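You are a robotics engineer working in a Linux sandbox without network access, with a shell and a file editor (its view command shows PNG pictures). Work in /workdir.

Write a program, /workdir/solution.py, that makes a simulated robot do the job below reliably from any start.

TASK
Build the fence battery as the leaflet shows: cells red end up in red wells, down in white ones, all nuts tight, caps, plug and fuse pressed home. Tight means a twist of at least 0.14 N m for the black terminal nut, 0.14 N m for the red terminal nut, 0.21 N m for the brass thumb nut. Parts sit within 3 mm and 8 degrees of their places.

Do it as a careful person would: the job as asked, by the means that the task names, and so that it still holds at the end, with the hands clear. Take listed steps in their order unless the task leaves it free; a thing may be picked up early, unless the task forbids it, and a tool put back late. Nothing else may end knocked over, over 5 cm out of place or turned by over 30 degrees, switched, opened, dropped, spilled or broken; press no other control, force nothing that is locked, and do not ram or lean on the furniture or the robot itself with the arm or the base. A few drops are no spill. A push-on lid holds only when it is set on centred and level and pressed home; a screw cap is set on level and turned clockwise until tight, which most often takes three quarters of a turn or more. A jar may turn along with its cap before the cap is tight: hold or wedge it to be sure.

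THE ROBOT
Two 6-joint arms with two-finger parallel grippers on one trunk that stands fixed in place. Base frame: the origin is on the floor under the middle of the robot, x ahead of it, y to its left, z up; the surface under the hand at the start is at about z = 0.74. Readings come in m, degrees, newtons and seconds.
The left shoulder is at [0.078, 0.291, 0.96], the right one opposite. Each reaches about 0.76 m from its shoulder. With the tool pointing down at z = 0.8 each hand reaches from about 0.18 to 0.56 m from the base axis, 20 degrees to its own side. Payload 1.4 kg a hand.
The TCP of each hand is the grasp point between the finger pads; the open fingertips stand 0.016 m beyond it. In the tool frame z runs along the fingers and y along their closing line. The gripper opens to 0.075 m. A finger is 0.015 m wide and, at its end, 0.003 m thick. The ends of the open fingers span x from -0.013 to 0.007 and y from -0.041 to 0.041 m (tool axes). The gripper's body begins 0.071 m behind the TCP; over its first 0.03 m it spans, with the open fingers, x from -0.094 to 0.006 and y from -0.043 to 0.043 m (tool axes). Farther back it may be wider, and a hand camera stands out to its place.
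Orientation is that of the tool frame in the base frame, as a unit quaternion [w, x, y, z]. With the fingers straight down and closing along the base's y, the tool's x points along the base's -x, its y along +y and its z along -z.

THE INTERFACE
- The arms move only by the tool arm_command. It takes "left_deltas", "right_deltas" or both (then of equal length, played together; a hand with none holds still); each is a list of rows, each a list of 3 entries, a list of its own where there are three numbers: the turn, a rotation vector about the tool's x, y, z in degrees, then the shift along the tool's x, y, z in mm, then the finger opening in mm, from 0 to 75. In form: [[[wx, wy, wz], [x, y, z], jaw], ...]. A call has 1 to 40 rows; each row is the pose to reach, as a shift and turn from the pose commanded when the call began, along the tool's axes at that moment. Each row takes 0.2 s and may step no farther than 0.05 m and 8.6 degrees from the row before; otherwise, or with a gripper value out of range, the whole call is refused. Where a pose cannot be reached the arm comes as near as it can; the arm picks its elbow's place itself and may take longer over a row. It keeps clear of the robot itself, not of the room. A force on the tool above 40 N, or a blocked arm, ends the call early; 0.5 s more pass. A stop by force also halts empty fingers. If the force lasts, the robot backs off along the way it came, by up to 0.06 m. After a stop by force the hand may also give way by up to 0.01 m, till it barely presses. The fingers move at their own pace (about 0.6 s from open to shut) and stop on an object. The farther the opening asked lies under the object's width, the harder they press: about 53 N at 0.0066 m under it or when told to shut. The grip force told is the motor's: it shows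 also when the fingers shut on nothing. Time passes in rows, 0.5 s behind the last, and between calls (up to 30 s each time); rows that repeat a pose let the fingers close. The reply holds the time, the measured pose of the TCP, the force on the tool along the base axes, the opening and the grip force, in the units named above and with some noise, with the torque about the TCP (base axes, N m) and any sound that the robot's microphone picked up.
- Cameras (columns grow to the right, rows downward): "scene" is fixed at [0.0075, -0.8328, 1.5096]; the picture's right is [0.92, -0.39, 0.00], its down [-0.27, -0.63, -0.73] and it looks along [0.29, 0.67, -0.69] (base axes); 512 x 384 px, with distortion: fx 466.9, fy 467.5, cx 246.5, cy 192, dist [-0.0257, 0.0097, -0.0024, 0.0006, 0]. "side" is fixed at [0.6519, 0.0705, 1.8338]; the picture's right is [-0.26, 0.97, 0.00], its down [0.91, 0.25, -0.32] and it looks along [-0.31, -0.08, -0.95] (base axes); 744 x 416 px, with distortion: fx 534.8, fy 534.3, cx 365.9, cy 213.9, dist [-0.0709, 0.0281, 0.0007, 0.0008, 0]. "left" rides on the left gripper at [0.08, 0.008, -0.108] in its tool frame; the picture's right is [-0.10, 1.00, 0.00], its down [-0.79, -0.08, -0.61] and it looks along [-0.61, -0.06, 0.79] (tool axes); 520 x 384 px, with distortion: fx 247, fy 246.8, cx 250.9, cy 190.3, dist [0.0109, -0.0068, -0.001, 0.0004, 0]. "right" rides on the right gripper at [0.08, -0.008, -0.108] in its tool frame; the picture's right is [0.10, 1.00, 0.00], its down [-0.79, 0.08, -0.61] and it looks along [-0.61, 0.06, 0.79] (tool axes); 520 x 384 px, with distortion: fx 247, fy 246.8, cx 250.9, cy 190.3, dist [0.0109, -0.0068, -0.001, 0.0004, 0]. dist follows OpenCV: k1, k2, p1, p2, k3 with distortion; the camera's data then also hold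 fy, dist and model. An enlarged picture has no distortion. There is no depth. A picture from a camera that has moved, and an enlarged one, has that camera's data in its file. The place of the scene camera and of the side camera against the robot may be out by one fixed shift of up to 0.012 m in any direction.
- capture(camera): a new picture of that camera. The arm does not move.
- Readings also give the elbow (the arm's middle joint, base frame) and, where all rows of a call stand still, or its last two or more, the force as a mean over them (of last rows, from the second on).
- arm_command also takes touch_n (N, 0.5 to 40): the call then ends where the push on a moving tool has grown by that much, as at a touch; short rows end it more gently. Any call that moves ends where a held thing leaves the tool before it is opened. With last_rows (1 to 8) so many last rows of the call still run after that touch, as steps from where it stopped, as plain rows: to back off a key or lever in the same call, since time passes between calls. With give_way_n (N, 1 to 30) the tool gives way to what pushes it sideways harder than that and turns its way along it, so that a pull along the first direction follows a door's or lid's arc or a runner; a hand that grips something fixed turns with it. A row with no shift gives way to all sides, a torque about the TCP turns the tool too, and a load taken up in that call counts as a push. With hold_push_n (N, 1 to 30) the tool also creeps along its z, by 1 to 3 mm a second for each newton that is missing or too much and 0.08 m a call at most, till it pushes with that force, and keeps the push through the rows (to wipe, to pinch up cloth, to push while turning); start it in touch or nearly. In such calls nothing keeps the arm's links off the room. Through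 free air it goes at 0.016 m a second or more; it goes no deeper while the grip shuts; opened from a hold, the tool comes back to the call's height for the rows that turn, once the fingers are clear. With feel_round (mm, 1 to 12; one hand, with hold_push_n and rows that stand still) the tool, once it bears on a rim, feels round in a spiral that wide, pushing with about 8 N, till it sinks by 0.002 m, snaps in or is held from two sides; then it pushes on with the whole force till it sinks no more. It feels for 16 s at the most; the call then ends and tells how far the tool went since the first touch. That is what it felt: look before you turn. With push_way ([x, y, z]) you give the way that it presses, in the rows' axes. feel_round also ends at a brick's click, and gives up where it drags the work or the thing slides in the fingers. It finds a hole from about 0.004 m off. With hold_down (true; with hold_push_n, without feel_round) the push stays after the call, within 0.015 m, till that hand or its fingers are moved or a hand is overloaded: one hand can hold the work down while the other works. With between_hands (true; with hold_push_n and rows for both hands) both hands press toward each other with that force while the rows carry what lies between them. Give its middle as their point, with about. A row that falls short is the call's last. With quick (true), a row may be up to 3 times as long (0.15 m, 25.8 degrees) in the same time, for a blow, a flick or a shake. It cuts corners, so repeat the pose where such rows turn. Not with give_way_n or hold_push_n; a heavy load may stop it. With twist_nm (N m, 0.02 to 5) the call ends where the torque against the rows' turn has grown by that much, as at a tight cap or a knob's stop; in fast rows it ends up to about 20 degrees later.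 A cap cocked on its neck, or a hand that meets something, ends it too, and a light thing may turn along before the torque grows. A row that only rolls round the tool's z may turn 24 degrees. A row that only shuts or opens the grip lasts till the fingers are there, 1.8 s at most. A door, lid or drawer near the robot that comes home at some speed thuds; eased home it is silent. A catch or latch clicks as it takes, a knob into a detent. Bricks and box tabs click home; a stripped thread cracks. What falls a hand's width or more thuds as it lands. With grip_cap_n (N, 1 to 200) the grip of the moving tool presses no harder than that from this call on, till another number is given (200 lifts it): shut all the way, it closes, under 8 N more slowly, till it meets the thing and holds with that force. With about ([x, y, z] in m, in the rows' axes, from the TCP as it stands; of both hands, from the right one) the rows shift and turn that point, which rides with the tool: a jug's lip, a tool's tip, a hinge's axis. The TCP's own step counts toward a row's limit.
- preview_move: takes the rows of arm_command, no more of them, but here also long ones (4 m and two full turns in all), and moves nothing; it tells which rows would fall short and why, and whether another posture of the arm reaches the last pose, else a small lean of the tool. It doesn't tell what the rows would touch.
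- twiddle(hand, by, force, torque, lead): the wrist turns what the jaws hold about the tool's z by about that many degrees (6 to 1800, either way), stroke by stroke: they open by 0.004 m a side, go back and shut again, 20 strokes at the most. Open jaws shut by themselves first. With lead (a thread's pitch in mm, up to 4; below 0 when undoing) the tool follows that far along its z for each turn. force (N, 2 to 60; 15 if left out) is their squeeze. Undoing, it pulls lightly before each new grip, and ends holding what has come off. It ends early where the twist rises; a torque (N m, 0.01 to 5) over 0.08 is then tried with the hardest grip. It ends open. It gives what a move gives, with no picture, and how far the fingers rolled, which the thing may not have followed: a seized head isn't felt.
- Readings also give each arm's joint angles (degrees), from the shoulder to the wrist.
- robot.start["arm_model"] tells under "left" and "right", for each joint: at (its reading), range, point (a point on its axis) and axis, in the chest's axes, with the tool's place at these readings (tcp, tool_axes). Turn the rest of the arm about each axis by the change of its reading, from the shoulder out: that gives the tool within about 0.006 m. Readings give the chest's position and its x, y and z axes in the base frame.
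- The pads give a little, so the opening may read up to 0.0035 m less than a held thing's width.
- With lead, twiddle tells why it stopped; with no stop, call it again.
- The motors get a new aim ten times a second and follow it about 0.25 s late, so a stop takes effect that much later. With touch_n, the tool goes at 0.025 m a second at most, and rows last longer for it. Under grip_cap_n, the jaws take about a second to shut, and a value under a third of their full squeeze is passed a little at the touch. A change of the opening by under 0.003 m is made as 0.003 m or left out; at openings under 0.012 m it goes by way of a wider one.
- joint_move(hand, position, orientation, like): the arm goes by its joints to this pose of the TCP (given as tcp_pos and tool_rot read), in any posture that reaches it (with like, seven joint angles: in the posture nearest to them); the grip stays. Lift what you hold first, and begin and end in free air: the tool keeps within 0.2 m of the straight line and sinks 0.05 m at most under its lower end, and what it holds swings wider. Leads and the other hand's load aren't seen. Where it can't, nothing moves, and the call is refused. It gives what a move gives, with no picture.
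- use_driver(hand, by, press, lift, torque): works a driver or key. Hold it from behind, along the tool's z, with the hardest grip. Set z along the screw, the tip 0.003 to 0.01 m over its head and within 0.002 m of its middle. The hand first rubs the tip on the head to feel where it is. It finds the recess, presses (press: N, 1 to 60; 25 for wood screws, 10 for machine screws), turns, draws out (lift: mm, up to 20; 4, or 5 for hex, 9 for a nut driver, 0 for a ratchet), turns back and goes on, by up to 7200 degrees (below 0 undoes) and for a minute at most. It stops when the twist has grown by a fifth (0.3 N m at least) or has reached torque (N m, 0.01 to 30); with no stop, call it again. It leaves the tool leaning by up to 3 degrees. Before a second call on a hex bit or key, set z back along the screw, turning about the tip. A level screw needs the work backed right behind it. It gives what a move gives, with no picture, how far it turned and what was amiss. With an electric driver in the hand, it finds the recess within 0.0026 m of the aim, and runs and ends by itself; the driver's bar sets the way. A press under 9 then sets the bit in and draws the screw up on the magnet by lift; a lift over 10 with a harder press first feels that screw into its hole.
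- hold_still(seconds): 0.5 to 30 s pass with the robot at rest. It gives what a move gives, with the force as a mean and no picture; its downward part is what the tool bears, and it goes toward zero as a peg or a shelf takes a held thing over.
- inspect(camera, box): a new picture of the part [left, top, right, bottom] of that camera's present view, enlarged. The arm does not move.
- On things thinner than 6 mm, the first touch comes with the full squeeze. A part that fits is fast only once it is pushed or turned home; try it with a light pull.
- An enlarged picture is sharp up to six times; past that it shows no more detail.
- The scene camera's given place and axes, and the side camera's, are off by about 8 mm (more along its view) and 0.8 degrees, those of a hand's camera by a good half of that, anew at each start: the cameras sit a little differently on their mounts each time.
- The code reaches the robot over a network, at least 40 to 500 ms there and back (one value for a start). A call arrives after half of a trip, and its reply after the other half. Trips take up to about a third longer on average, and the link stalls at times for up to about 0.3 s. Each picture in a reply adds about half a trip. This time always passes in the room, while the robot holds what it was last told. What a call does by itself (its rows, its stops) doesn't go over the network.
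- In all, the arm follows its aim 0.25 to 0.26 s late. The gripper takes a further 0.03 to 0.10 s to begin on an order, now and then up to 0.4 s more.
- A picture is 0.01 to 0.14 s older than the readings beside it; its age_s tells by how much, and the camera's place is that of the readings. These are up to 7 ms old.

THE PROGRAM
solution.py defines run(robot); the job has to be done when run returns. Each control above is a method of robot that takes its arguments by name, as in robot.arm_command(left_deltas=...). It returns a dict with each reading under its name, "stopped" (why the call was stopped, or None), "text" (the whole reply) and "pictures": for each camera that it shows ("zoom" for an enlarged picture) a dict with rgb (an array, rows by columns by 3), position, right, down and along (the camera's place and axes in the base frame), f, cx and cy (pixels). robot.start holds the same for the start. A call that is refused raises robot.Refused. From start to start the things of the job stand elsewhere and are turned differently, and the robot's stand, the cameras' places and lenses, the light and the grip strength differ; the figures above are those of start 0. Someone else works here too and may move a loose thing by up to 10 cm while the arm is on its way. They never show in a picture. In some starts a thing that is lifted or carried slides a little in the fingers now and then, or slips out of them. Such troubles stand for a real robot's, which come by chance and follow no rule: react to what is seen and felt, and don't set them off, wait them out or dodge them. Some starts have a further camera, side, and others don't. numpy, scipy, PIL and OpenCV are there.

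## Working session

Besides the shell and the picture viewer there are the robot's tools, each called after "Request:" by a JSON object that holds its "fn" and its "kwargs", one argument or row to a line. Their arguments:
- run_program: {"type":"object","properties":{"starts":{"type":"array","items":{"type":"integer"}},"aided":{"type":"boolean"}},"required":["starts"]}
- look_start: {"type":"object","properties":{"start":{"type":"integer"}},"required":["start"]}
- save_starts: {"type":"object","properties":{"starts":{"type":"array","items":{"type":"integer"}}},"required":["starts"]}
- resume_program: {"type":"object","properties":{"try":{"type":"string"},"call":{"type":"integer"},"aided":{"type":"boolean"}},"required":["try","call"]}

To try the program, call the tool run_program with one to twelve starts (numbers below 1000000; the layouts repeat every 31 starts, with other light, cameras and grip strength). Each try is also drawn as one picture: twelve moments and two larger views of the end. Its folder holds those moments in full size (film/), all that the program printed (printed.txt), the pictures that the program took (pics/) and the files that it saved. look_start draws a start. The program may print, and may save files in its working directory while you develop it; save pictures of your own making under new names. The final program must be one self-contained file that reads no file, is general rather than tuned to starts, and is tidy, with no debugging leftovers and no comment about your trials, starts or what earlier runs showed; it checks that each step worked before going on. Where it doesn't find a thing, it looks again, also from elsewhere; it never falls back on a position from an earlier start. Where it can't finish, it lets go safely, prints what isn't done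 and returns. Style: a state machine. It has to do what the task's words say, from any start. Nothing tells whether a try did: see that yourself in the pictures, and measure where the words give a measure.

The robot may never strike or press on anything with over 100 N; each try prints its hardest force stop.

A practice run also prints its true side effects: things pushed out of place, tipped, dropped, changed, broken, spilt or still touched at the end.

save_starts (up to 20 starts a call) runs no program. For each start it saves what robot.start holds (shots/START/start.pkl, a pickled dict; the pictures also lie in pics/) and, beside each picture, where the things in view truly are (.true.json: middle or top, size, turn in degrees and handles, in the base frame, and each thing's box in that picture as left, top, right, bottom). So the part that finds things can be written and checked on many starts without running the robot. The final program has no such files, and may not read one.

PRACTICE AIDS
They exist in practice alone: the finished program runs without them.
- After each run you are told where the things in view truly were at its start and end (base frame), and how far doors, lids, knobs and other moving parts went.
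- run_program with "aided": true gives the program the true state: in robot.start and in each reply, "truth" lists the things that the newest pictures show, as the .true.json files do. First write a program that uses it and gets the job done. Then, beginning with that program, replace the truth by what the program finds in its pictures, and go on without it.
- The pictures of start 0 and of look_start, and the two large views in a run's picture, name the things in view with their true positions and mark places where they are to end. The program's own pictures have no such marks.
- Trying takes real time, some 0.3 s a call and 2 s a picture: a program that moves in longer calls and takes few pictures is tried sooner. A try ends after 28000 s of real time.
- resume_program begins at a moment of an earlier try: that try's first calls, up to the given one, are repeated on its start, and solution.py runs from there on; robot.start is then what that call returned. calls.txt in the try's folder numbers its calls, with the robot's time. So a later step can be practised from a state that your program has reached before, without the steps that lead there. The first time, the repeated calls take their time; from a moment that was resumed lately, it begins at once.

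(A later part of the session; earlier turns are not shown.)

```bash
cd /workdir; cat src/c_vision.py src/e_find.py
```

```text
# ---------------------------------------------------------------- pictures

CHROMA = 2.5


def tones(rgb):
    """Colours on a scale on which hue counts for more than light and shade do."""
    logs = np.log(rgb + 35)
    return (CHROMA * logs - (CHROMA - 1) * logs.mean(-1, keepdims=True)) / 2


class View:
    """A picture without distortion and the pose of the camera that took it."""

    def __init__(self, picture):
        self.rgb, self.f = picture['rgb'], picture['f']
        self.centre = np.array([picture['cx'], picture['cy']])
        if 'dist' in picture:
            lens = np.array([[self.f, 0, picture['cx']], [0, picture['fy'], picture['cy']], [0, 0, 1]])
            plain = np.array([[self.f, 0, picture['cx']], [0, self.f, picture['cy']], [0, 0, 1]])
            self.rgb = cv2.undistort(self.rgb, lens, np.array(picture['dist'], float), None, plain)
        axes = np.c_[picture['right'], picture['down'], picture['along']]
        self.read = frame(picture['position'], Rotation.from_matrix(axes).as_matrix())
        self.pose = self.read
        self.smooth = cv2.GaussianBlur(self.rgb.astype(np.float32), (0, 0), .8)
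        self.tones, self.riders = tones(self.smooth), []

    def pixels(self, points):
        q = apply(inv(self.pose), points)
        return self.centre + self.f * q[..., :2] / np.maximum(q[..., 2:], MM)

    def rays(self, uv):
        uv = np.reshape(uv, (-1, 2))
        return unit(np.c_[(uv - self.centre) / self.f, np.ones(len(uv))] @ self.pose[:3, :3].T)

    def ground(self, uv, z):
        """The points at height z that these pixels show."""
        rays, eye = self.rays(uv), self.pose[:3, 3]
        return eye + rays * ((z - eye[2]) / np.minimum(rays[:, 2:], -.05))

    @staticmethod
    def sample(image, uv):
        uv = uv.astype(np.float32)
        return cv2.remap(image, uv[..., 0], uv[..., 1], cv2.INTER_LINEAR, borderMode=cv2.BORDER_REPLICATE)

    def inside(self, uv, rim=3):
        u, v, (rows, columns) = uv[..., 0], uv[..., 1], self.rgb.shape[:2]
        return (u > rim) & (v > rim) & (u < columns - 1 - rim) & (v < rows - 1 - rim)

    def without(self, things):
        """A copy in which nothing is known of the pixels that these things cover."""
        cover, blank = np.zeros(self.rgb.shape[:2], np.uint8), copy(self)
        for pose, shape in things:
            for piece in shape.pieces:
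                cv2.fillConvexPoly(cover, cv2.convexHull(np.int32(self.pixels(apply(pose, piece)).clip(-5000, 5000))), 1)
        blank.smooth, blank.tones = (np.where(cover[..., None], np.float32('nan'), image) for image in (self.smooth, self.tones))
        return blank

    def carried(self):
        """The shapes that ride with the camera: the fingers and what they hold."""
        return [(self.pose @ pose, shape) for pose, shape in self.riders]


class Edges:
    """Points on the outline of a thing that a view should show, with the colour step across each."""

    def __init__(self, view, pose, shape, others, step):
        eye = view.pose[:3, 3]
        parts = [part for solid in shape.solids for part in solid.outline(apply(inv(pose), eye), step)]
        points, along = (np.concatenate(x) for x in zip(*parts))
        world = apply(pose, points)
        uv = view.pixels(world)
        keep = view.inside(uv) & ((world - eye) @ view.pose[:3, 2] > .02)
        points, along, world, uv = (x[keep] for x in (points, along, world, uv))
        normal = unit(view.pixels(apply(pose, points + along * 1e-4)) - uv)[:, ::-1] * [-1, 1]
        probes = np.vstack([uv + normal * side for side in (.3, -.3, 2.5, -2.5)])
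        rays = view.rays(probes)
        own, rest = cast([(pose, shape)], eye, rays), cast(others + view.carried(), eye, rays)
        front = own[0] < rest[0] + 3 * MM
        depth, colour = np.where(front, own[0], rest[0]).reshape(4, -1), tones(np.where(front[:, None], own[1], rest[1]).reshape(4, -1, 3))
        far, change = norm(world - eye, axis=1), colour[0] - colour[1]
        keep = ((depth[:2].max(0) > far - 1.5 * MM) & (depth[:2].min(0) > far - 4 * MM)
                & (norm(change, axis=1) > np.maximum(.15, 2 * norm(colour[:2] - colour[2:], axis=2).max(0))))
        self.view, self.pose = view, pose
        glossy = np.isin(own[2], GLOSSY).reshape(4, -1)[:2].any(0)
        self.points, self.uv, self.normal, self.change, self.weight, self.glossy = (
            x[keep] for x in (points, uv, normal, unit(change), np.minimum(1, norm(change, axis=1) / .5) ** 2, glossy))

    def __len__(self):
        return len(self.points)

    def peaks(self, reach):
        """Offsets across the outline at which the picture has such a step, and how clear each is."""
        offsets = np.arange(-reach - 2, reach + 2.1, .5)
        line = self.view.sample(self.view.tones, self.uv[:, None] + self.normal[:, None] * offsets[:, None])
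        step = line[:, 4:] - line[:, :-4]
        step = np.maximum(np.einsum('pkc,pc->pk', step, self.change), .45 * norm(step, axis=2))
        a, m, b = step[:, :-2], step[:, 1:-1], step[:, 2:]
        peak = (m > a) & (m >= b) & (m > .025)
        place = offsets[3:-3] + peak * .25 * (a - b) / np.minimum(a + b - 2 * m, -1e-6)
        return place, peak * np.minimum(m / .15, 1) * np.minimum(m / (m.max(1, keepdims=True) + 1e-6) + .3, 1)

    def slopes(self):
        """Pixels across the outline for each unit of shift and turn of the thing."""
        return np.stack([((self.view.pixels(apply(self.pose @ screw(x), self.points)) - self.uv) * self.normal).sum(1)
                         for x in np.eye(6) * 1e-5], 1) / 1e-5

    def scores(self, poses, across):
        """How well the outline fits, from 0 to the number of its points, with the thing at each of these poses."""
        total = []
        for some in np.array_split(poses, len(poses) // 4000 + 1):
            uv = self.view.pixels(apply(some, self.points)).swapaxes(0, 1)
            side = self.normal[:, None] * max(across, 1.5)
            change = self.view.sample(self.view.tones, uv + side) - self.view.sample(self.view.tones, uv - side)
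            step = np.einsum('pkc,pc->pk', change, self.change)
            step[self.glossy] = np.maximum(step[self.glossy], .6 * norm(change[self.glossy], axis=2))
            total.append(self.weight @ (np.nan_to_num(np.clip(step / .2, -.4, 1), nan=.35) * self.view.inside(uv)))
        return np.concatenate(total) / self.weight.mean()


class Faces:
    """Points on the faces of a thing that a view should show, with their colours."""

    def __init__(self, view, pose, shape, others):
        eye, uv = view.pose[:3, 3], view.pixels(apply(pose, shape.corners))
        grid = np.stack(np.meshgrid(*np.linspace(uv.min(0), uv.max(0), 15)[1:-1].T), -1).reshape(-1, 2)
        rays = view.rays(grid)
        depth, _, paint = cast([(pose, shape)], eye, rays)
        solid = np.isin(paint, list(LOOKS)) & ~(askew(pose) & (paint == 'steel'))
        keep = solid & view.inside(grid) & (depth < cast(others + view.carried(), eye, rays)[0] + MM)
        self.view, self.shown = view, keep.sum() / max(1, solid.sum())
        self.points, self.paint = apply(inv(pose), eye + rays[keep] * depth[keep, None]), paint[keep]

    def likeness(self, poses, most=200):
        """The share of the points that have their colour, with the thing at each of these poses."""
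        product, total = np.ones(len(poses)), 0.
        for name in set(self.paint):
            points = self.points[self.paint == name]
            uv = self.view.pixels(apply(poses, points[::len(points) // most + 1]))
            rgb = np.moveaxis(self.view.sample(self.view.smooth, uv), -1, 0)
            share = np.where(np.isnan(rgb[0]), .5, LOOKS[name](*rgb)).mean(-1)
            product, total = product * (.03 + .97 * share) ** len(points) ** .5, total + len(points) ** .5
        return product ** (1 / total) if total else 0 * product


def search(views, guess, shape, others, reach, stride, step=2 * MM, axes=np.eye(3)):
    """The pose on a grid round a guess at which a thing's outline fits best, and how well (0 to 1).

    reach gives the extent of the grid along three axes and as a turn about the last of them."""
    edges = [e for e in (Edges(v, guess, shape, others, step) for v in views) if len(e)]
    count = sum(map(len, edges))
    if count < 8:
        return guess, 0.
    strides = [stride] * 3 + [stride / shape.radius * 1.3]
    grid = np.stack(np.meshgrid(*(np.arange(-int(r / s), int(r / s) + 1) * s for r, s in zip(reach, strides))), -1).reshape(-1, 4)
    pivot = frame(shape.middle * UP)
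    poses = moved(guess @ pivot, np.c_[grid[:, :3] @ axes.T, np.outer(grid[:, 3], axes[:, 2])]) @ inv(pivot)
    score = sum(e.scores(poses, .7 * stride * e.view.f / norm(guess[:3, 3] - e.view.pose[:3, 3])) for e in edges) / count
    best = (score - .03 * ((grid / (np.array(reach) + 1e-9)) ** 2).sum(1)).argmax()
    return poses[best], score[best]


class Fit:
    """The pose near a guess at which a thing's outline meets the edges in one or more views.

    spread holds the expected error of the guess along and about the given axes, else the thing's own;
    within is how far from the outline the edges are sought."""

    FLAW, INDEPENDENT = .25 * MM, 60

    def __init__(self, views, guess, shape, others, spread, within, step=3 * MM, axes=None):
        self.pose, self.score, self.info, self.count = guess, 0., np.zeros((6, 6)), 0
        scale = np.kron(np.eye(2), np.eye(3) if axes is None else guess[:3, :3].T @ axes) / spread
        prior, drift = scale @ scale.T, np.zeros(6)
        size = np.median([view.f / norm(apply(guess, shape.middle) - view.pose[:3, 3]) for view in views])
        first, last = max(6, within * size), max(3, 2 * self.FLAW * size)
        for reach in np.geomspace(first, last, 2 + round(np.log(first / last) / .6)).round():
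            self.edges = [e for e in (Edges(v, self.pose, shape, others, step) for v in views) if len(e)]
            self.count = sum(map(len, self.edges))
            if self.count < 8:
                self.score = 0.
                return
            place, weight = (np.concatenate(x) for x in zip(*(e.peaks(reach) for e in self.edges)))
            slopes, x = np.concatenate([e.slopes() for e in self.edges]), np.zeros(6)
            flaw = (self.FLAW * norm(slopes[:, :3], axis=1)) ** 2
            share = 1 / (1 + self.count / self.INDEPENDENT)
            for blur in np.geomspace(reach * .6, max(.6, reach * .15), 8):
                w = weight * np.exp(-.5 * ((place - (slopes @ x)[:, None]) / blur) ** 2)
                total = w.sum(1)
                self.found = total / (total + .15)
                weighted = slopes.T * self.found * share / (.3 * blur ** 2 + .1 + flaw)
                self.info = weighted @ slopes
                x = np.linalg.solve(self.info + prior, weighted @ ((w * place).sum(1) / (total + 1e-9)) - prior @ drift)
            self.pose = self.pose @ screw(x)
            drift = gap(np.eye(4), inv(guess) @ self.pose)
            self.score = float(self.found.mean())


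def plainest(fits):
    """The first of some fits, unless it is wanting and a later one is clearly better."""
    first = next(fits)
    return first if first.score > .72 else max([first, *fits], key=lambda fit: fit.score + .07 * (fit is first))

# ---------------------------------------------------------------- finding things

def blobs(mask, least):
    """The pixel coordinates of each patch in a mask, the largest first."""
    count, labels, stats, _ = cv2.connectedComponentsWithStats(mask.astype(np.uint8))
    order = sorted(range(1, count), key=lambda k: -stats[k, cv2.CC_STAT_AREA])
    return [np.argwhere(labels == k)[:, ::-1].astype(float) for k in order if stats[k, cv2.CC_STAT_AREA] >= least]


def spot_holder(view, fitted=()):
    """The holder as this view shows it, found by its yellow rail with no guess; None if it isn't there."""
    r, g, b = view.smooth.transpose(2, 0, 1)
    yellow = cv2.morphologyEx(((b < .5 * g) & (g > .66 * r) & (g < 1.1 * r) & (r > 60)).astype(np.uint8),
                              cv2.MORPH_CLOSE, np.ones((7, 7), np.uint8))
    found = []
    for patch in blobs(yellow, 300)[:3]:
        points = view.ground(patch, TABLE_Z + .035)
        corners = cv2.boxPoints(cv2.minAreaRect(points[:, :2].astype(np.float32)))
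        long_side = max(corners[1] - corners[0], corners[2] - corners[1], key=norm)
        yaw = wrap(np.arctan2(long_side[1], long_side[0]) - np.pi / 2, np.pi)
        guess = level([*corners.mean(0), TABLE_Z], yaw) @ frame([.068, 0, 0])
        guess = search([view], guess, HOLDER, [TABLE] + [(guess @ p, s) for p, s in fitted], [.04, .04, 0, 9 * DEG], 4 * MM, 7 * MM)[0]
        found.append(Fit([view], guess, HOLDER, [(guess @ p, s) for p, s in fitted], [.03] * 3 + [.08] * 3, .02))
        if found[-1].score > .68:
            break
    best = max(found, key=lambda f: f.score, default=None)
    return best if best and best.score > (.5 if fitted else .6) and best.count > 300 else None


class Sighting:
    """A part of some kind as one view shows it near a guess.

    It is taken to be at the height of the guess, or if it is seated straight over or under it, unless it clearly is not."""

    def __init__(self, view, kind, guess, others, reach=5 * MM, seated=False):
        shape, upright, pivot = kind.shape, not askew(guess), frame(kind.shape.middle)
        turns, spin = (.14 if kind.sides else 0) if upright else .24, .06 if kind.sides else 1e-5
        plain, lean = (level(guess[:3, 3], yaw_of(guess)), .006) if upright else (guess, .1)
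        likely, free = np.array([[0, 0, reach] if seated else [reach, reach, 0], [reach, reach, 4 * MM]])
        trials = [(plain, likely, lean), (plain, free, lean)]
        if upright and np.ptp(heights(others, apply(guess, kind.skin * (1 if kind.sides else .7))).clip(0)) > 2 * MM:
            trials.append((raised(guess, 2 * MM), free * [1, 1, 1.4], .05))
        if not upright and kind.propped:
            trials += [(guess @ pivot @ frame(rot=about(1, tip)) @ inv(pivot), likely, lean) for tip in (-.22, .22)]
        fit = plainest(Fit([view], search([view], pose, shape, others, [*extent, turns], 1.1 * MM + reach / 20)[0], shape, others,
                           [*np.clip(extent, 1.2 * MM, 2 * MM), lean, lean, spin], 2 * MM, 1.5 * MM) for pose, extent, lean in trials)
        faces = Faces(view, fit.pose, shape, others)
        self.pose, self.middle = fit.pose, apply(fit.pose, shape.middle)
        outline, likeness = fit.score * min(1, faces.shown / .5), faces.likeness(fit.pose[None])[0]
        self.score, self.doubtful = outline * likeness, outline * likeness ** .5 < .27


def agreed(sightings, known, doubted):
    """The best sighting of each place, the best first: better where other views agree, worse at doubted places."""
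    groups = []
    for seen in sorted(sightings, key=lambda s: -s.score):
        group = next((g for g in groups if norm(g[0].middle - seen.middle) < .016), None)
        groups.append([seen]) if group is None else group.append(seen)
    best = [copy(g[0]) for g in groups]
    for seen, group in zip(best, groups):
        seen.score += .2 * sum(s.score for s in group[1:3])
        seen.score *= vacancy(known, seen.middle[None])[0] * .6 ** sum(norm(seen.middle - at) < .012 for at in doubted)
    return sorted(best, key=lambda s: -s.score)


def on_tray(trays, points, margin=6 * MM):
    return np.any([(np.abs(apply(inv(pose), points)[..., :2]) < shape.solids[0].size + margin).all(-1) for pose, shape in trays], 0)


def grounded(trays, kind, pose):
    """The pose set down on the tray or the table, if it is nearly there or lies sunk into it."""
    corners = apply(pose, kind.shape.corners)
    drop = (np.where(on_tray(trays, corners, -3 * MM), TRAY_Z, TABLE_Z) - corners[:, 2]).max()
    flat = abs(np.sin(2 * lean_of(pose))) < .08
    return raised(pose, drop * (flat and abs(drop) < 5 * MM or askew(pose) and drop > 0))


def vacancy(known, spots):
    """How likely a part is to be at each spot: less so where another thing is known to stand."""
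    return np.where(heights(known, spots) > TABLE_Z + 2 * MM, .55, 1)


def candidates(view, kind, rests, trays, known, most):
    """The poses, with their scores, at which the view looks most like a part of this kind that rests in one of the given ways."""
    size, middle = np.array(view.rgb.shape[1::-1]), kind.height / 2
    stride = max(3, 2.5 * MM * view.f / norm(view.ground(size / 2, TRAY_Z)[0] - view.pose[:3, 3]))
    grid = np.stack(np.meshgrid(*(np.arange(stride, n, stride) for n in size)), -1).reshape(-1, 2)
    main = max(kind.shape.solids, key=lambda solid: solid.colour in LOOKS and np.ptp(solid.corners(), axis=0).prod())
    tint = LOOKS[main.colour](*np.moveaxis(view.smooth, -1, 0)).astype(np.float32)
    grid = grid[view.sample(cv2.blur(tint, (int(8 * stride),) * 2), grid[None])[0] > .08]
    found = []
    for backdrop, z in ((WOOD, TRAY_Z), (TABLE, TABLE_Z)) if len(grid) else ():
        spots, centre = (view.ground(uv, z + middle) - middle * UP for uv in (grid, size / 2))
        spots = spots[on_tray(trays, spots) == (backdrop is WOOD)]
        vacant = vacancy(known, spots) if len(spots) else None
        for rest in rests if len(spots) else ():
            poses, sample = moved(rest, spots), moved(rest, centre[0])
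            likeness = Faces(view, sample, kind.shape, []).likeness(poses, 5)
            like = np.flatnonzero(likeness > .45)
            edges = Edges(view, sample, kind.shape, [backdrop], kind.shape.radius / 5) if len(like) else ()
            if len(edges):
                score = edges.scores(poses[like], .7 * stride) / len(edges) * (likeness * vacant)[like]
                found += [(score[k], poses[like[k]]) for k in np.argsort(-score)[:60] if score[k] > .2]
    chosen = []
    for score, pose in sorted(found, key=lambda f: -f[0]):
        if len(chosen) < most and all(norm(apply(pose, kind.shape.middle) - apply(p, kind.shape.middle)) > .02 for _, p in chosen):
            chosen.append((score, pose))
    return chosen
```

```bash
cd /workdir; cat src/d_arm.py
```

```text
# ---------------------------------------------------------------- one arm

JOINTS = [0, 1, 3, 4, 5, 6]
DEAD_BAND = np.array([.15, 1.15, .9, .7, .8, .68]) * DEG
SHAKE_NEAR, SHAKE_FAR = np.array([[.6, 3.5, -4., 2.3, .9, 1.15], [.6, 4.3, -5.3, 2.9, .9, 1.15]]) * DEG
SHAKE_ROWS = np.array([2, 1, 1, 1, 2, 2])
STIFFNESS = np.array([80., 80, 80, 10, 10, 10])
WRIST = np.array([0, 0, 0, 1, 1, 1])
FINGERTIP = np.array([0, 0, .016])
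CAMERA_SIZE = np.array([520, 384])


class Chain:
    """The kinematics of an arm as its motors tell them."""

    SQUARE = np.array([0, 0, 90, 90, 90, 0]) * DEG
    LEAST_BEND = 16 * DEG
    HAND = np.array([[-44, 0, -82, 74], [68, 0, -129, 31], [-5, 33, -4, 21], [-5, -33, -4, 21], [-53, 0, -159, 81]]) * MM
    BODY = np.array([[0, 0, -77, 158, 424, 20, 0], [38, 300, -19, 0, 0, 76, 75]]) * MM

    def __init__(self, start, side):
        model, chest = start['arm_model'][side], np.array(start['chest position'])
        self.zero = np.array(model['at'])[JOINTS] * DEG
        self.low, self.high = (np.array(model['range'])[JOINTS] * DEG).T
        self.points, self.axes = np.array(model['point'])[JOINTS] + chest, unit(np.array(model['axis'])[JOINTS])
        self.tool = frame(model['tcp'] + chest, Rotation.from_matrix(np.transpose(model['tool_axes'])).as_matrix())
        tool, points, axes = self.forward(self.SQUARE)
        wrist = np.r_[points[5, :2], points[4, 2]]
        self.wrist_in_tool, self.wrist_length = apply(inv(tool), wrist), norm(wrist - points[3])
        self.shoulder, self.upper, self.fore = points[1] - points[0], norm(points[2] - points[1]), points[3] - points[2]
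        self.signs = np.sign(axes[np.arange(6), [2, 1, 1, 1, 0, 2]])

    def forward(self, q):
        """The tool's pose, and the joints' points and axes."""
        turns = turn(self.axes * (q - self.zero)[..., None])
        rot, pos, points, axes = np.eye(3), np.zeros(q.shape[:-1] + (3,)), [], []
        for i in range(6):
            points.append(rot @ self.points[i] + pos)
            rot = rot @ turns[..., i, :, :]
            axes.append(rot @ self.axes[i])
            pos = points[i] - rot @ self.points[i]
        return frame(pos, rot) @ self.tool, np.stack(points, -2), np.stack(axes, -2)

    def jacobian(self, q):
        pose, points, axes = self.forward(q)
        return pose, np.vstack([np.cross(axes, pose[:3, 3] - points).T, axes.T])

    def clearance(self, q):
        """How far the hand (balls) keeps from the robot's shelf and shoulders (rounded boxes)."""
        balls = apply(self.forward(q)[0], self.HAND[:, :3]) - self.points[0] * UP
        balls[..., 1] = np.abs(balls[..., 1])
        beyond = np.abs(balls[..., None, :] - self.BODY[:, :3]) - self.BODY[:, 3:6]
        return (norm(beyond.clip(0), axis=-1) - self.BODY[:, 6] - self.HAND[:, 3:]).min((-1, -2))

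    def inverse(self, goal):
        """Joint angles for tool poses, and how much more the elbow is bent than it has to be."""
        wrist = goal[..., :3, 3] + goal[..., :3, :3] @ self.wrist_in_tool - self.points[0]
        heading = np.arctan2(wrist[..., 1], wrist[..., 0])
        rot = about(2, -heading) @ goal[..., :3, :3] @ DOWNWARD
        pitch, side = np.arctan2(-rot[..., 0, 2], rot[..., 2, 2]), -np.arcsin(np.clip(rot[..., 1, 2], -1, 1))
        roll = np.arctan2(rot[..., 1, 0], rot[..., 1, 1])
        ahead = norm(wrist[..., :2], axis=-1) - self.wrist_length * np.sin(pitch) - self.shoulder[0]
        above = wrist[..., 2] + self.wrist_length * np.cos(pitch) - self.shoulder[2]
        fore = norm(self.fore)
        cosine = (ahead ** 2 + above ** 2 - self.upper ** 2 - fore ** 2) / (2 * self.upper * fore)
        bend = np.arccos(np.clip(cosine, -1, np.cos(self.LEAST_BEND)))
        lean = np.arctan2(ahead, above) - np.arctan2(fore * np.sin(bend), self.upper + fore * np.cos(bend))
        elbow = bend - np.arctan2(self.fore[0], self.fore[2])
        angles = np.stack([heading, lean, elbow, -pitch - lean - elbow, side, roll], -1)
        return self.SQUARE + self.signs * angles, np.arccos(np.clip(cosine, -1, 1)) - self.LEAST_BEND


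class Calibration:
    """Where the hand's camera truly is at given motor angles, learnt from views of a known thing.

    The unknowns: the arm's base, the camera's mount, and for each joint an offset, its play and a ripple."""

    SPREAD = np.r_[30 * MM, 30 * MM, 10 * MM, .8 * DEG, .8 * DEG, 4 * DEG, [1.2 * MM] * 3, [.3 * DEG] * 3,
                   np.array([1, 1, 1, 3, 3, 3]) * DEG, [.04 * DEG] * 6, [.15 * DEG] * 12]
    USUAL = np.r_[np.zeros(18), np.array([.17, .06, .01, .02, .095, .07]) * DEG, np.zeros(12)]
    NOISE = np.r_[[.4 * MM] * 3, [.07 * DEG] * 3]

    def __init__(self, chain, mount):
        self.chain, self.mount = chain, mount
        self.x, self.seen = self.USUAL.copy(), []

    def offsets(self, q, way):
        fixed, play, sine, cosine = self.x[12:].reshape(4, 6)
        return fixed - play * way + sine * np.sin(2 * q) + cosine * np.cos(2 * q)

    def base(self):
        foot = frame(self.chain.points[0])
        return foot @ screw(self.x[:6]) @ inv(foot)

    def true_mount(self):
        return self.mount @ screw(self.x[6:12])

    def camera(self, q, way):
        return self.base() @ self.chain.forward(q + self.offsets(q, way))[0] @ self.true_mount()

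    def _slopes(self, q, way):
        base = self.base()
        tool, points, axes = self.chain.forward(q + self.offsets(q, way))
        pose, points, axes = base @ tool @ self.true_mount(), apply(base, points), axes @ base[:3, :3].T
        joints = np.vstack([np.cross(axes, pose[:3, 3] - points).T, axes.T])
        foot = np.eye(6)
        foot[:3, 3:] = -skew(pose[:3, 3] - points[0])
        terms = [joints * factor for factor in (1, -way, np.sin(2 * q), np.cos(2 * q))]
        return pose, np.hstack([foot, np.kron(np.eye(2), pose[:3, :3]), *terms])

    def learn(self, q, way, pose, covariance):
        self.seen = self.seen[:14] + self.seen[14:][-45:]
        self.seen.append((q, way, pose, inv(covariance + np.diag(self.NOISE ** 2))))
        for _ in range(3 if len(self.seen) < 6 else 1):
            normal, pull = np.diag(self.SPREAD ** -2.), (self.USUAL - self.x) / self.SPREAD ** 2
            for q, way, pose, weight in self.seen:
                guess, slopes = self._slopes(q, way)
                miss = gap(guess, pose)
                trust = 1 / (1 + miss @ weight @ miss / 40) if len(self.seen) > 5 else 1
                normal += trust * slopes.T @ weight @ slopes
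                pull += trust * slopes.T @ weight @ miss
            self.x = self.x + np.linalg.solve(normal, pull)


class Arm:
    """Moves one arm in true coordinates and takes pictures with its camera."""

    PAD_GIVE = 1.2

    def __init__(self, robot, side):
        self.robot, self.side, self.sign = robot, side, 1 if side == 'left' else -1
        self.chain = Chain(robot.start, side)
        self.way, self.jaw, self.load, self.shunned = np.zeros(6), 75., None, []
        self.droop, self.droop_weight = np.array([0, .6, 1.4, 0, 0, 0]) * DEG, np.array([np.inf, .5, .2, np.inf, np.inf, np.inf])
        self._note(robot.start)
        self.aim, self.goal, self.adrift = self.q.copy(), self.q.copy(), True
        first = View(robot.start['pictures'][side])
        self.lens = first.f, first.centre
        self.given_mount = inv(self.chain.forward(self.q)[0]) @ first.read
        self.calibration = Calibration(self.chain, self.given_mount)

    # -- readings and kinematics

    def _note(self, reply):
        self.reply = reply
        q = np.array(reply[self.side + '_joint angles'])[JOINTS] * DEG
        pose, jac = self.chain.jacobian(q)
        miss = reply[self.side + '_tcp_pos'] - pose[:3, 3]
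        self.q = q + jac[:3].T @ np.linalg.solve(jac[:3] @ jac[:3].T + .02 * np.eye(3), miss)
        self.opening = reply[self.side + '_opening'] / MM
        self.force = np.array(reply.get(self.side + '_mean force', reply[self.side + '_force']))

    @property
    def mount(self):
        return self.calibration.mount

    def tool_at(self, q, way=0.):
        return self.calibration.camera(q, way) @ inv(self.mount)

    def tool(self):
        return self.tool_at(self.q, self.way)

    def solve(self, goal):
        """Motor angles that put the true tool at the goals, and the angle to spare; below zero: out of reach."""
        cal, chain = self.calibration, self.chain
        link, bend = chain.inverse(inv(cal.base()) @ goal @ self.mount @ inv(cal.true_mount()))
        q = link - cal.offsets(link - cal.offsets(link, 0.), 0.)
        low, high = chain.low + 4 * DEG, chain.high - 4 * DEG
        return np.clip(q, low, high), np.minimum(bend, np.minimum(q - low, high - q).min(-1))

    def spare(self, goal, push=0.):
        """The angle to spare when pushing down at these goals, where nearness to the body counts as well."""
        q, spare = self.solve(goal)
        aims = q + self.strain(q, -push * UP, FINGERTIP) if push else q
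        return np.minimum(spare, (self.chain.clearance(aims) - 8 * MM) * 15)

    def reach(self, point):
        return norm((point - apply(self.calibration.base(), self.chain.points[0]))[..., :2], axis=-1)

    def bearing(self, point):
        way = point - apply(self.calibration.base(), self.chain.points[0])
        return np.arctan2(way[..., 1], way[..., 0])

    # -- motion

    def anchor(self):
        """Make the commanded pose a known one, which it is not at the start and after a stop."""
        pose = self.chain.forward(self.aim)[0]
        turned = np.roll(Rotation.from_matrix(pose[:3, :3]).as_quat(), 1)
        with suppress(self.robot.Refused):
            self._note(self.robot.joint_move(hand=self.side, position=pose[:3, 3].tolist(), orientation=turned.tolist(),
                                             like=np.insert(self.aim / DEG, 2, 0).tolist()))
            self.adrift = bool(self.reply['stopped'])

    def send(self, aims, jaw=None, **options):
        """Play a list of aims for the motors, one row each; True if they all ran."""
        self.jaw = self.jaw if jaw is None else float(np.clip(jaw, 0, 75))
        if self.adrift:
            self.anchor()
        for i in range(0, len(aims), 40):
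            chunk = np.array(aims[i:i + 40])
            steps = inv(self.chain.forward(self.aim)[0]) @ self.chain.forward(chunk)[0]
            rows = [[(rotvec(s[:3, :3]) / DEG).tolist(), (s[:3, 3] / MM).tolist(), self.jaw] for s in steps]
            self._note(self.robot.arm_command(**{self.side + '_deltas': rows}, **options))
            for change in np.diff(np.vstack([self.aim, chunk]), axis=0):
                self.way = np.clip(self.way + change / (DEAD_BAND + .1 * DEG), -1, 1)
            self.aim = chunk[-1]
            if self.reply['stopped'] or any('out of reach' in name for name in self.reply):
                self.aim, self.goal, self.adrift = self.rest_aim(self.q), self.q.copy(), True
                return False
        return True

    def steps(self, start, waypoints, length=.036, angle=7 * DEG):
        """Motor angles along straight lines in joint space, in steps that a row may take."""
        path = []
        for q in waypoints:
            poses = self.chain.forward(np.linspace(start, q, 9))[0]
            way = 8 * gap(poses[:-1], poses[1:])
            n = int(np.ceil(max(norm(way[:, :3], axis=1).max() / length, norm(way[:, 3:], axis=1).max() / angle,
                                np.abs(q - start).max() / (1.3 * angle), .1)))
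            path += [start + (q - start) * k / n for k in range(1, n + 1)]
            start = q
        return path

    def line(self, start, goal, step=.01):
        """Motor angles along the straight way between two true poses."""
        way = gap(start, goal)
        n = int(np.ceil(max(norm(way[:3]) / step, norm(way[3:]) / (5 * DEG), .1)))
        return list(self.solve(moved(start, np.outer(np.arange(1, n + 1) / n, way)))[0])

    def strain(self, q, force, point):
        """How far the aims must lie beyond q for this point of the tool to push with this force."""
        tool, points, axes = self.chain.forward(np.asarray(q))
        return np.cross(axes, apply(tool, point) - points) @ force / STIFFNESS

    def rest_aim(self, q, push=0.):
        """The aims with which the motors would stand at q without friction, pushing the load down with that force."""
        aim = q + self.droop * self.chain.jacobian(q)[1][2]
        if self.load is None:
            return aim + self.strain(q, -push * UP, FINGERTIP)
        return aim + self.strain(q, (self.load.kind.weight - push) * UP, self.load.in_hand[:3, 3])

    def follow(self, path, jaw=None, rest=1, push=0., **options):
        """Run along motor angles, leading each joint by its friction."""
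        aims, last, lead = [], self.goal, np.clip((self.aim - self.rest_aim(self.goal, push)) / DEAD_BAND, -1, 1)
        for q in path:
            lead = np.clip(lead + (q - last) / (.25 * DEG), -1, 1)
            aims.append(self.rest_aim(q, push) + .8 * lead * DEAD_BAND)
            last = q
        self.goal, pace = last, 2 if options.get('quick') else 1
        return self.send(self.steps(self.aim, aims, pace * .048, pace * 8.3 * DEG) + aims[-1:] * rest, jaw, **options)

    def tremble(self, aims, size=1., jaw=None, **options):
        """Play aims with a tremble that takes the friction out of the joints and dies away at the end."""
        far = np.clip((abs(self.chain.jacobian(self.q)[1][2, 1]) - .3) / .25, 0, 1)
        rows = np.arange(-len(aims), 8)[:, None] // SHAKE_ROWS
        sizes = np.minimum(1, 1 - .7 * (rows + 1) * SHAKE_ROWS / 8) * (-1.) ** rows * size
        aims = np.array(aims + aims[-1:] * 10) + np.vstack([sizes, np.zeros((2, 6))]) * (SHAKE_NEAR + far * (SHAKE_FAR - SHAKE_NEAR))
        done = self.send(self.steps(self.aim, aims, .1, 16 * DEG), jaw, quick=True, **options)
        self.way = self.way * (size == 0)
        return done

    def shake(self, path, jaw=None, push=0.):
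        """Run along motor angles, trembling; the downward push may be one number for each step.

        Friction counts in the force that stops the arm, so after a stop it goes on with less of a tremble."""
        aims, first = [self.rest_aim(q, f) for q, f in zip(path, push * np.ones(len(path)))], 0
        for size in 1, .7, .4:
            self.goal = path[-1]
            if self.tremble(aims[first:], size, jaw):
                return
            first = norm(np.array(path) - self.q, axis=1).argmin()
        raise Trouble(f'the {self.side} arm is blocked')

    def settle(self, goal, within, tries, point=(0, 0, 0)):
        """Bring the tool in free air to a nearby pose, exactly; returns by how much the point misses its place."""
        q = self.solve(goal)[0]
        lever = self.chain.jacobian(q)[1][2]
        for attempt in range(tries):
            self.shake(self.steps(self.goal, [q], .008, 2 * DEG))
            self.droop_weight = .9 * self.droop_weight + lever ** 2
            self.droop = self.droop + np.clip(q - self.q, -.7 * DEG, .7 * DEG) * lever / self.droop_weight
            miss = norm((apply(self.tool(), point) - apply(goal, point)) * [1, 1, .6])
            if miss < within + attempt * .6 * MM:
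                break
        return miss

    def landing(self, target):
        """The turns of the shoulder and the wrist that bring the foot of the load to a pose, and the foot's slopes."""
        tool, jac = self.tool(), self.chain.jacobian(self.q)[1]
        foot = tool @ self.load.in_hand
        slopes = np.vstack([jac[:3] - skew(foot[:3, 3] - tool[:3, 3]) @ jac[3:], jac[5]])
        turns = np.zeros(6)
        turns[[1, 3, 4, 5]] = np.linalg.solve(slopes[:, [1, 3, 4, 5]], gap(foot, target)[[0, 1, 2, 5]] * [1, 1, 1, self.load.kind.sides > 0])
        return turns, slopes

    def trim(self, target, within=.8 * MM, tries=2):
        """Set the wrist so that the shoulder alone will bring the foot of the load down on the target."""
        for attempt in range(tries + 1):
            turns, slopes = self.landing(target)
            miss = slopes @ (turns * WRIST)
            miss = norm((miss - slopes[:, 1] * miss[2] / slopes[2, 1]) * [1, 1, 1, .04])
            if miss < within + attempt * .3 * MM or attempt == tries:
                return miss
            self.tremble([self.aim + turns * WRIST * (.7 if attempt else 1)] * 2, WRIST)

    def land(self, target, beyond=7 * MM):
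        """Lower the load by the shoulder alone, on an arc that friction cannot bend."""
        turns, slopes = self.landing(target)
        shoulder = np.eye(6)[1]
        first = shoulder * (self.rest_aim(self.q) + DEAD_BAND - self.aim)
        rest = shoulder * (turns[1] - beyond / slopes[2, 1])
        self.send([self.aim + first + rest * k for k in (0, .25, .5, .75, 1, 1)])
        self.goal = self.q.copy()

    def set_jaw(self, jaw, rows=3, **options):
        self.send([self.aim] * rows, jaw, **options)

    # -- pictures

    def pixels(self, camera, points):
        p = apply(inv(camera), points)
        return self.lens[1] + self.lens[0] * p[..., :2] / np.maximum(p[..., 2:], .02)

    def look(self, points=None, zoom=6.):
        """A picture, enlarged round the given true points if there are any."""
        low, high = np.zeros(2), CAMERA_SIZE
        if points is not None:
            uv = np.clip(self.pixels(self.calibration.camera(self.q, self.way), points), 0, CAMERA_SIZE)
            half = CAMERA_SIZE / 2 * np.clip((np.ptp(uv, axis=0) / CAMERA_SIZE).max(), 1 / zoom, 1)
            middle = np.clip((uv.min(0) + uv.max(0)) / 2, half, CAMERA_SIZE - half)
            low, high = middle - half, middle + half
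        view = View(self.robot.inspect(camera=self.side, box=[round(v) for v in (*low, *high)])['pictures']['zoom'])
        view.q, view.way = self.chain.inverse(view.read @ inv(self.given_mount))[0], self.way.copy()
        view.pose = self.calibration.camera(view.q, view.way)
        view.tool = view.pose @ inv(self.mount)
        view.riders = [(inv(self.mount), gripper_shadow(self.opening))]
        if self.load:
            view.riders.append((inv(self.mount) @ self.load.in_hand, self.load.kind.shape))
        return view

    def gripping(self, width):
        return abs(self.opening - (width - self.PAD_GIVE)) < 2.2

    def find_fingers(self):
        """Measure where the camera sits on the gripper; True if the fingers showed clearly."""
        mount = self.given_mount
        for jaw, zoom, spread in ((60, 1.5, 6 * MM), (16, 4, 1.5 * MM), (60, 4, .7 * MM)):
            self.set_jaw(jaw, 4)
            shape = Shape(*fingers(self.opening))
            view = self.look(apply(self.tool(), shape.corners[shape.corners[:, 2] > -.02] * 1.2), zoom)
            view.pose, view.riders = mount, []
            guess = search([view], np.eye(4), shape, [], [3 * spread] * 3 + [0], spread / 4)[0]
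            fit = Fit([view], guess, shape, [], [spread] * 3 + [.004] * 3, MM + spread / 2, MM)
            mount = inv(fit.pose) @ mount
        self.calibration.mount = mount
        return fit.score > .6
```

```bash
cd /workdir; cat src/g_bench.py
```

```text
# ---------------------------------------------------------------- the bench

class Bench:
    """What is known of the table, and the arms that work on it."""

    def __init__(self, robot):
        self.arms = self.left, self.right = Arm(robot, 'left'), Arm(robot, 'right')
        self.holder, self.leaflet, self.trays, self.parts, self.doubted = None, [], [], [], []
        self.holder_lost, self.taken = False, []

    def scene(self, *but):
        """All that is known to stand on the table, as (pose, shape)."""
        fixed = [] if self.holder is None else [(self.holder, HOLDER)]
        return [TABLE] + fixed + self.leaflet + self.trays + [(p.pose, p.kind.shape) for p in self.parts if p not in but and p.pose is not None]

    def relief(self, arm, *but):
        return Relief(self.scene(*but) + [(arm.calibration.base(), STAND)])

    # -- moving about

    def travel(self, arm, goal, jaw=None, rest=2):
        """Go to a pose in free air, over whatever stands in the way."""
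        jaw = arm.jaw if jaw is None else jaw
        relief, start = self.relief(arm), arm.tool_at(arm.goal)
        skin = hand_points(arm.opening if arm.load else max(jaw, arm.opening))
        if arm.load:
            skin = np.vstack([skin, apply(arm.load.in_hand, arm.load.kind.skin)])
        routes = []
        for height in min(start[2, 3], goal[2, 3]) + np.array([0, .02, .04, .06, .085, .11, .14, .17, .2]):
            over = [raised(pose, max(0, height - pose[2, 3])) for pose in (start, goal)]
            up, down = arm.line(start, over[0], .025), arm.line(over[1], goal, .025)
            across = arm.steps(up[-1], [arm.solve(over[1])[0]])
            angles = np.array(arm.steps(up[-1], across, .008, 2 * DEG))
            poses = arm.tool_at(angles)
            ends = np.minimum(*(norm(gap(poses, pose) * [1, 1, 1, .1, .1, .1], axis=1) for pose in (start, goal)))
            points = apply(raised(poses, -np.minimum(ends * .6, .028)), skin)
            short = (np.minimum(ends * .4, .012) - 2 * MM - np.minimum(relief.room(points), arm.chain.clearance(angles))).max()
            routes.append((max(short, 0), len(routes), [up, across, down]))
            if short <= 0:
                break
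        path, last = [], arm.goal
        for leg in min(routes)[2]:
            if np.abs(leg[-1] - last).max() > 1e-3:
                path, last = path + path[-1:] + leg, leg[-1]
        if not arm.follow(path or [last], jaw, rest):
            raise Trouble(f'the {arm.side} arm was stopped on its way')

    def park(self, arm):
        spot = frame([.22, arm.sign * .44, .97], pointing(arm.sign * 25 * DEG, 10 * DEG))
        if norm(apply(arm.calibration.base(), spot[:3, 3]) - arm.tool()[:3, 3]) > .03:
            self.travel(arm, arm.calibration.base() @ spot, rest=0)

    def check_fingers(self, arm):
        for y, tilt in ((.14, 5), (.05, 15), (.22, 0)):
            self.travel(arm, frame([.3, arm.sign * y - .08, .96], pointing(0, tilt * DEG)))
            if arm.find_fingers():
                return
        raise Trouble(f'the {arm.side} fingers did not show clearly in their camera')

    def other(self, arm):
        return self.left if arm is self.right else self.right

    def take_turn(self, arm):
        """Have the other arm make room."""
        self.park(self.other(arm))

    # -- looking

    def in_sight(self, arm, tools, points):
        """For each tool pose, whether all the points show above the fingers and, where they can, beyond the shelf."""
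        camera = tools @ arm.mount
        uv, tips = arm.pixels(camera, points), arm.pixels(arm.mount, np.array([[.007, 0, .02]]))[0]
        eye, spots = (apply(inv(arm.calibration.base()), p) for p in (camera[..., None, :3, 3], points))
        passing = spots + (eye - spots) * (SHELF_EDGE[2] - spots[:, 2:]) / (eye[..., 2:] - spots[:, 2:])
        hidden = (passing[..., 0] < SHELF_EDGE[0]) & (spots[:, 0] > SHELF_EDGE[0] + .03)
        return ((uv > 2) & (uv < [CAMERA_SIZE[0] - 2, tips[1]])).all((-1, -2)) & ~hidden.any(-1)

    def vantage(self, arm, points, far=.24, heading=0., slant=20 * DEG, lowest=.9):
        """A tool pose from which the camera sees the points: best that far off, along that heading and slant."""
        target, relief = points.mean(0), self.relief(arm)
        grid = np.meshgrid(np.arange(-90, 91, 30) * DEG, np.arange(0, 51, 10) * DEG, np.array([10, 18, 26]) * DEG, far * np.array([1, 1.2, 1.45, 1.8]))
        turned, tilt, off, distance = (g.ravel() for g in grid)
        tilt = tilt - 10 * DEG
        rot = pointing(arm.bearing(target) + turned, tilt)
        sight = np.c_[-np.sin(off), 0 * off, np.cos(off)] * distance[:, None] + arm.mount[:3, 3]
        tools = frame(target - (rot @ sight[..., None])[..., 0], rot)
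        cost = (np.abs(turned - heading) + 2 * np.abs(tilt + off - slant) + 1.5 * (distance / far - 1)
                + 5 * ~self.in_sight(arm, tools, points) + 50 * (arm.spare(tools) < 2 * DEG) + 50 * (tools[:, 2, 3] < lowest))
        skin = hand_points(75)
        for k in np.argsort(cost):
            if cost[k] < 50 and relief.room(apply(raised(tools[k], -.015), skin)) > .01:
                return tools[k]
        return None

    def learn_from(self, arm, view, fit):
        """Tell the arm's calibration where this fit of the holder puts its camera."""
        pose = self.holder @ inv(fit.pose) @ view.pose
        lever = np.eye(6)
        lever[:3, 3:] = -skew(pose[:3, 3] - self.holder[:3, 3])
        lever = lever @ np.kron(np.eye(2), self.holder[:3, :3])
        arm.calibration.learn(view.q, view.way, pose, lever @ inv(fit.info + np.eye(6)) @ lever.T)

    def find_holder(self):
        arm = self.right
        for pos, yaw, tilt in (((.32, -.12, .98), 0, 18), ((.28, -.2, .97), 0, 3), ((.42, -.08, .98), 0, 25),
                               ((.32, -.02, .97), 0, 12), ((.34, -.3, .98), 0, 20)):
            self.travel(arm, frame(pos, pointing(yaw * DEG, tilt * DEG)))
            view = arm.look()
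            fit = spot_holder(view)
            if fit:
                tcp = frame(arm.tool()[:3, 3])
                upright = tcp @ frame(rot=turn(np.cross(fit.pose[:3, 2], UP))) @ inv(tcp) @ fit.pose
                self.holder = level([*upright[:2, 3], TABLE_Z], yaw_of(upright))
                self.learn_from(arm, view, fit)
                return
        raise Trouble('the cell holder was not found')

    def find_holder_again(self):
        """Look for the holder, with all that is fitted to it, after it has been moved."""
        fitted = [(inv(self.holder) @ p.pose, p.kind.shape) for p in self.parts if p.fitted]
        for arm, heading in product((self.right, self.left), np.array([0, 45, -45]) * DEG):
            self.take_turn(arm)
            if self.go_to_see(arm, apply(self.holder, circle(.17, 4) - [.04, 0, 0]), .38, heading, lowest=.99):
                fit = spot_holder(arm.look(), fitted)
                if fit:
                    self.shift_holder(level([*fit.pose[:2, 3], TABLE_Z], yaw_of(fit.pose)))
                    self.holder_lost = False
                    return
        raise Trouble('the cell holder was not found again')

    def gaze(self, arm, target, heading, tilt, roll, far):
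        """A tool pose from which the camera sees the target clear of the fingers; None if there is none."""
        rot = pointing(arm.bearing(target) + heading * DEG, tilt * DEG) @ about(0, roll * DEG)
        pos = target - rot @ (unit(np.array([-.33, 0, .94])) * far + arm.mount[:3, 3])
        pos[2] = max(pos[2], .925)
        return frame(pos, rot) if arm.spare(frame(pos, rot)) > 0 and pos[0] > .22 else None

    def calibrate(self, arm):
        """Learn the arm's errors from views of the holder; returns these views."""
        target, views = apply(self.holder, [-.01, 0, .03]), []
        for heading, tilt, roll, far in ((0, 20, 0, .33), (35, 30, -6, .3), (60, 8, 6, .27), (20, 0, -6, .26), (0, 36, 6, .28),
                                         (-25, 5, 6, .3), (-60, 10, -6, .27), (-40, 30, 0, .3), (0, 12, 0, .23)):
            goals = (self.gaze(arm, target, heading, tilt + more, roll, far + more * .002) for more in range(0, 40, 6))
            goal = next((g for g in goals if g is not None), None)
            if goal is None:
                continue
            self.travel(arm, goal)
            view = arm.look(apply(self.holder, HOLDER.corners * 1.15) if arm.calibration.seen else None)
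            fit = Fit([view], self.holder, HOLDER, [], [.01] * 3 + [.03] * 3, .013) if arm.calibration.seen else None
            if not fit or fit.score < .62:
                fit = spot_holder(view)
            if fit:
                self.learn_from(arm, view, fit)
                view.pose = self.holder @ inv(fit.pose) @ view.pose
                views.append(view)
        if len(arm.calibration.seen) < 4:
            raise Trouble(f'the {arm.side} camera saw too little of the holder')
        return views

    def see_holder(self, arm, near):
        """The holder's pose as this arm sees it round a point; what is known of its place follows suit."""
        corners = apply(self.holder, HOLDER.corners)
        view, others = arm.look(corners[norm((corners - near)[:, :2], axis=1) < .1], 3), self.scene()[2:]
        spread = [.002, .002, .001, .004, .004, .01]
        fit = Fit([view], self.holder, HOLDER, others, spread, 4 * MM, 2 * MM)
        if fit.score < .5:
            guess = search([view], self.holder, HOLDER, others, [.016, .016, 0, 6 * DEG], 2 * MM, 5 * MM)[0]
            fit = plainest(iter([fit, Fit([view], guess, HOLDER, others, spread, 4 * MM, 2 * MM)]))
        if fit.score < .3:
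            self.holder_lost = True
            raise Trouble('the cell holder is not where it was seen')
        local = apply(inv(fit.pose), near)
        self.shift_holder(level([*near[:2], TABLE_Z], yaw_of(fit.pose)) @ frame([*-local[:2], 0]))
        return fit.pose

    def shift_holder(self, pose):
        for part in self.parts:
            if part.fitted:
                part.pose = pose @ inv(self.holder) @ part.pose
        self.holder = pose

    def find_leaflet(self, views):
        """Where the leaflet stands behind the holder; if it does not show, the room there is kept free."""
        pose, score = search(views, self.holder @ frame([.24, 0, 0]), LEAFLET, self.scene(), [.1, .08, 0, 16 * DEG], 6 * MM, 8 * MM)
        self.leaflet = [(pose if score > .3 else self.holder @ frame([.17, 0, 0]), LEAFLET)]

    def find_tray(self, arm):
        """Find the tray on this arm's side of the holder; returns close views of it and of the table round it."""
        shape, guess, views = LEFT_TRAY if arm is self.left else RIGHT_TRAY, self.holder @ frame([.03, arm.sign * .3, 0]), []
        for heading in np.array([0, 45, -45]) * DEG:
            if self.go_to_see(arm, apply(guess, circle(.16, 4)), .38, heading, lowest=.98):
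                views.append(arm.look())
                pose, score = search(views, guess, shape, self.scene(), [.11, .07, 0, 14 * DEG], 6 * MM, 10 * MM)
                if score > .35:
                    tiles = self.survey(arm, self.patches(pose))
                    pose = search(tiles, pose, shape, self.scene(), [.012, .012, 0, 2 * DEG], 2 * MM, 10 * MM)[0]
                    fit = Fit(tiles, pose, shape, self.scene(), [.004, .004, 1e-5, 1e-5, 1e-5, .02], 8 * MM, 5 * MM)
                    self.trays.append((fit.pose, shape))
                    return tiles
        raise Trouble(f'the {arm.side} tray was not found')

    def go_to_see(self, arm, points, *how, **more):
        pose = self.vantage(arm, points, *how, **more)
        if pose is not None:
            self.travel(arm, pose)
        return pose is not None

    @staticmethod
    def patches(tray):
        """Spots that cover a tray and the table round it."""
        return apply(tray, [(x, y * (-1) ** i, .015) for i, x in enumerate((.16, .04, -.08, -.2)) for y in (-.14, 0, .14)])

    def survey(self, arm, spots, heading=0.):
        """Pictures of the patches of table round these spots."""
        views = []
        for spot in spots:
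            patch = spot + circle(.11, 8)
            eye = (arm.tool() @ arm.mount)[:3, 3]
            if not views or not self.in_sight(arm, arm.tool(), patch) or unit(eye - spot)[2] < .78:
                self.go_to_see(arm, patch, .33, heading, lowest=.93)
            views.append(arm.look(patch))
        return views

    # -- parts

    def locate(self, views, kinds, least=.45):
        """Find in these views the parts of these kinds whose places are not known."""
        for kind in kinds:
            missing = [p for p in self.parts if p.kind is kind and p.pose is None and p.in_hand is None]
            known, sightings = [thing for thing in self.scene()[1:] if thing[1] not in (LEFT_TRAY, RIGHT_TRAY)], []
            parts = [(p.pose, p.kind.shape) for p in self.parts if p.pose is not None and p.kind is not GUARD]
            dropped = any(p.last_seen is not None for p in missing)
            for rests in (kind.standing, kind.fallen, kind.propped * dropped) if missing else ():
                found = [(score, view, pose) for view in views if rests
                         for score, pose in candidates(view.without(parts), kind, rests, self.trays, known, len(missing) + 1)
                         if self.may_lie(view, kind, pose)]
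                found = sorted(found, key=lambda f: -f[0])[:5 * len(missing) + 3]
                for _, view, pose in found:
                    sightings.append(Sighting(view, kind, pose, self.scene()))
                    sightings[-1].score *= 1 - .15 * min(1, 4 * abs(np.sin(2 * lean_of(pose))))
                best = agreed(sightings, known, [at for k, at in self.doubted if k is kind])
                if len(best) >= len(missing) and best[len(missing) - 1].score > .6:
                    break
            for part, seen in zip(missing, best if missing else ()):
                part.pose = grounded(self.trays, kind, seen.pose) if seen.score > least else None

    def may_lie(self, view, kind, pose):
        """Whether this is a free place on a tray or on the table."""
        middle = apply(pose, kind.shape.middle)
        ring = middle * [1, 1, 0] + TABLE_Z * UP + circle(kind.shape.radius + .012, 24)
        ground = LOOKS['table'](*view.sample(view.smooth, view.pixels(ring)[None])[0].T)
        ground |= cast(self.scene(), view.pose[:3, 3], unit(ring - view.pose[:3, 3]))[2] != 'table'
        taken = any(norm(p.middle - middle) < .016 for p in self.parts if p.pose is not None)
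        low = heights(self.scene(*self.parts), middle[None])[0] < TRAY_Z + .015
        return low and not taken and (on_tray(self.trays, middle) or ground.mean() > .65)

    def lose(self, part):
        part.last_seen, part.pose = part.middle, None
        self.doubted.append((part.kind, part.last_seen))

    def examine(self, part):
        """Look closely, if need be from several sides, at a part that lies askew."""
        arm, best = min(self.arms, key=lambda arm: abs(arm.reach(part.middle) - .3)), None
        self.take_turn(arm)
        for heading, slant in (0, 0), (60, 20), (-60, 20):
            points = part.kind.shape.around(part.pose, .018)
            if self.go_to_see(arm, points, .21, heading * DEG, slant * DEG):
                seen = Sighting(arm.look(points), part.kind, part.pose, self.scene(part), .012)
                if seen.score > (best.score if best else .3):
                    best, part.pose = seen, grounded(self.trays, part.kind, seen.pose)
            if best and best.score > .65:
                break
        if best is None:
            self.lose(part)
            raise Trouble(f'the {part.kind.name} does not lie where it was seen')

    def look_in_seat(self, part, step):
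        """See whether a part that was lost near its seat has come to rest there."""
        seat, shape = self.holder @ step.seat, part.kind.shape
        arm = self.left if step.seat[1, 3] > 0 else self.right
        if part.last_seen is None or norm((part.last_seen - seat[:3, 3])[:2]) > .06:
            return
        self.take_turn(arm)
        points = np.vstack([shape.around(raised(seat, height), 6 * MM) for height in (0, step.mouth)])
        if self.go_to_see(arm, points, slant=30 * DEG, lowest=.92):
            seat, view = self.see_holder(arm, seat[:3, 3]) @ step.seat, arm.look(points)
            seen = max((Sighting(view, part.kind, raised(seat, height), self.scene(), seated=True)
                        for height in np.arange(0, step.mouth + 4 * MM, 8 * MM)), key=lambda s: s.score)
            part.pose = seen.pose if seen.score > .45 else None

    def look_for(self, part):
        """Search for a lost part: round the place where it was last, then everywhere, from changing sides."""
        near = self.trays[part.kind in LEFT_KINDS][0][:3, 3] if part.last_seen is None else part.last_seen
        first = self.left if apply(inv(self.holder), near)[1] > 0 else self.right
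        close = near * [1, 1, 0] + TRAY_Z * UP + np.vstack([[0, 0, 0], circle(.11, 6)])
        middle = apply(self.holder, [(x, y, .01) for x, y in ((-.14, -.07), (-.14, .07), (.15, .07), (.15, -.07))])
        rounds = [(first, close, 0)]
        for heading in np.array([0, 60, -60]) * DEG:
            for arm in first, self.other(first):
                tray = next(pose for pose, shape in self.trays if (shape is LEFT_TRAY) == (arm is self.left))
                rounds.append((arm, np.vstack([self.patches(tray), middle]), heading))
        for arm, spots, heading in rounds:
            self.take_turn(arm)
            self.locate(self.survey(arm, spots, heading), [part.kind], .3 if heading else .45)
            if part.pose is not None:
                return
        raise Trouble(f'a {part.kind.name} was not found')

    def free_spots(self, part):
        """Places on the trays at which a part can be set down."""
        grid = [(x, y, .009) for x in np.arange(-.135, .14, .03) for y in np.arange(-.105, .11, .03)]
        spots = np.vstack([apply(pose, grid) for pose, _ in self.trays])
        reach = max(.022, part.kind.shape.radius * .7)
        ground = spots[:, None] + 2 * MM * UP + np.vstack([circle(reach * k, 16) for k in (.1, .55, 1)])
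        tried = [any(norm(spot - other) < .04 for other in self.taken) for spot in spots]
        return spots[(Relief(self.scene(part)).room(ground) >= .008) & ~np.array(tried)]
```

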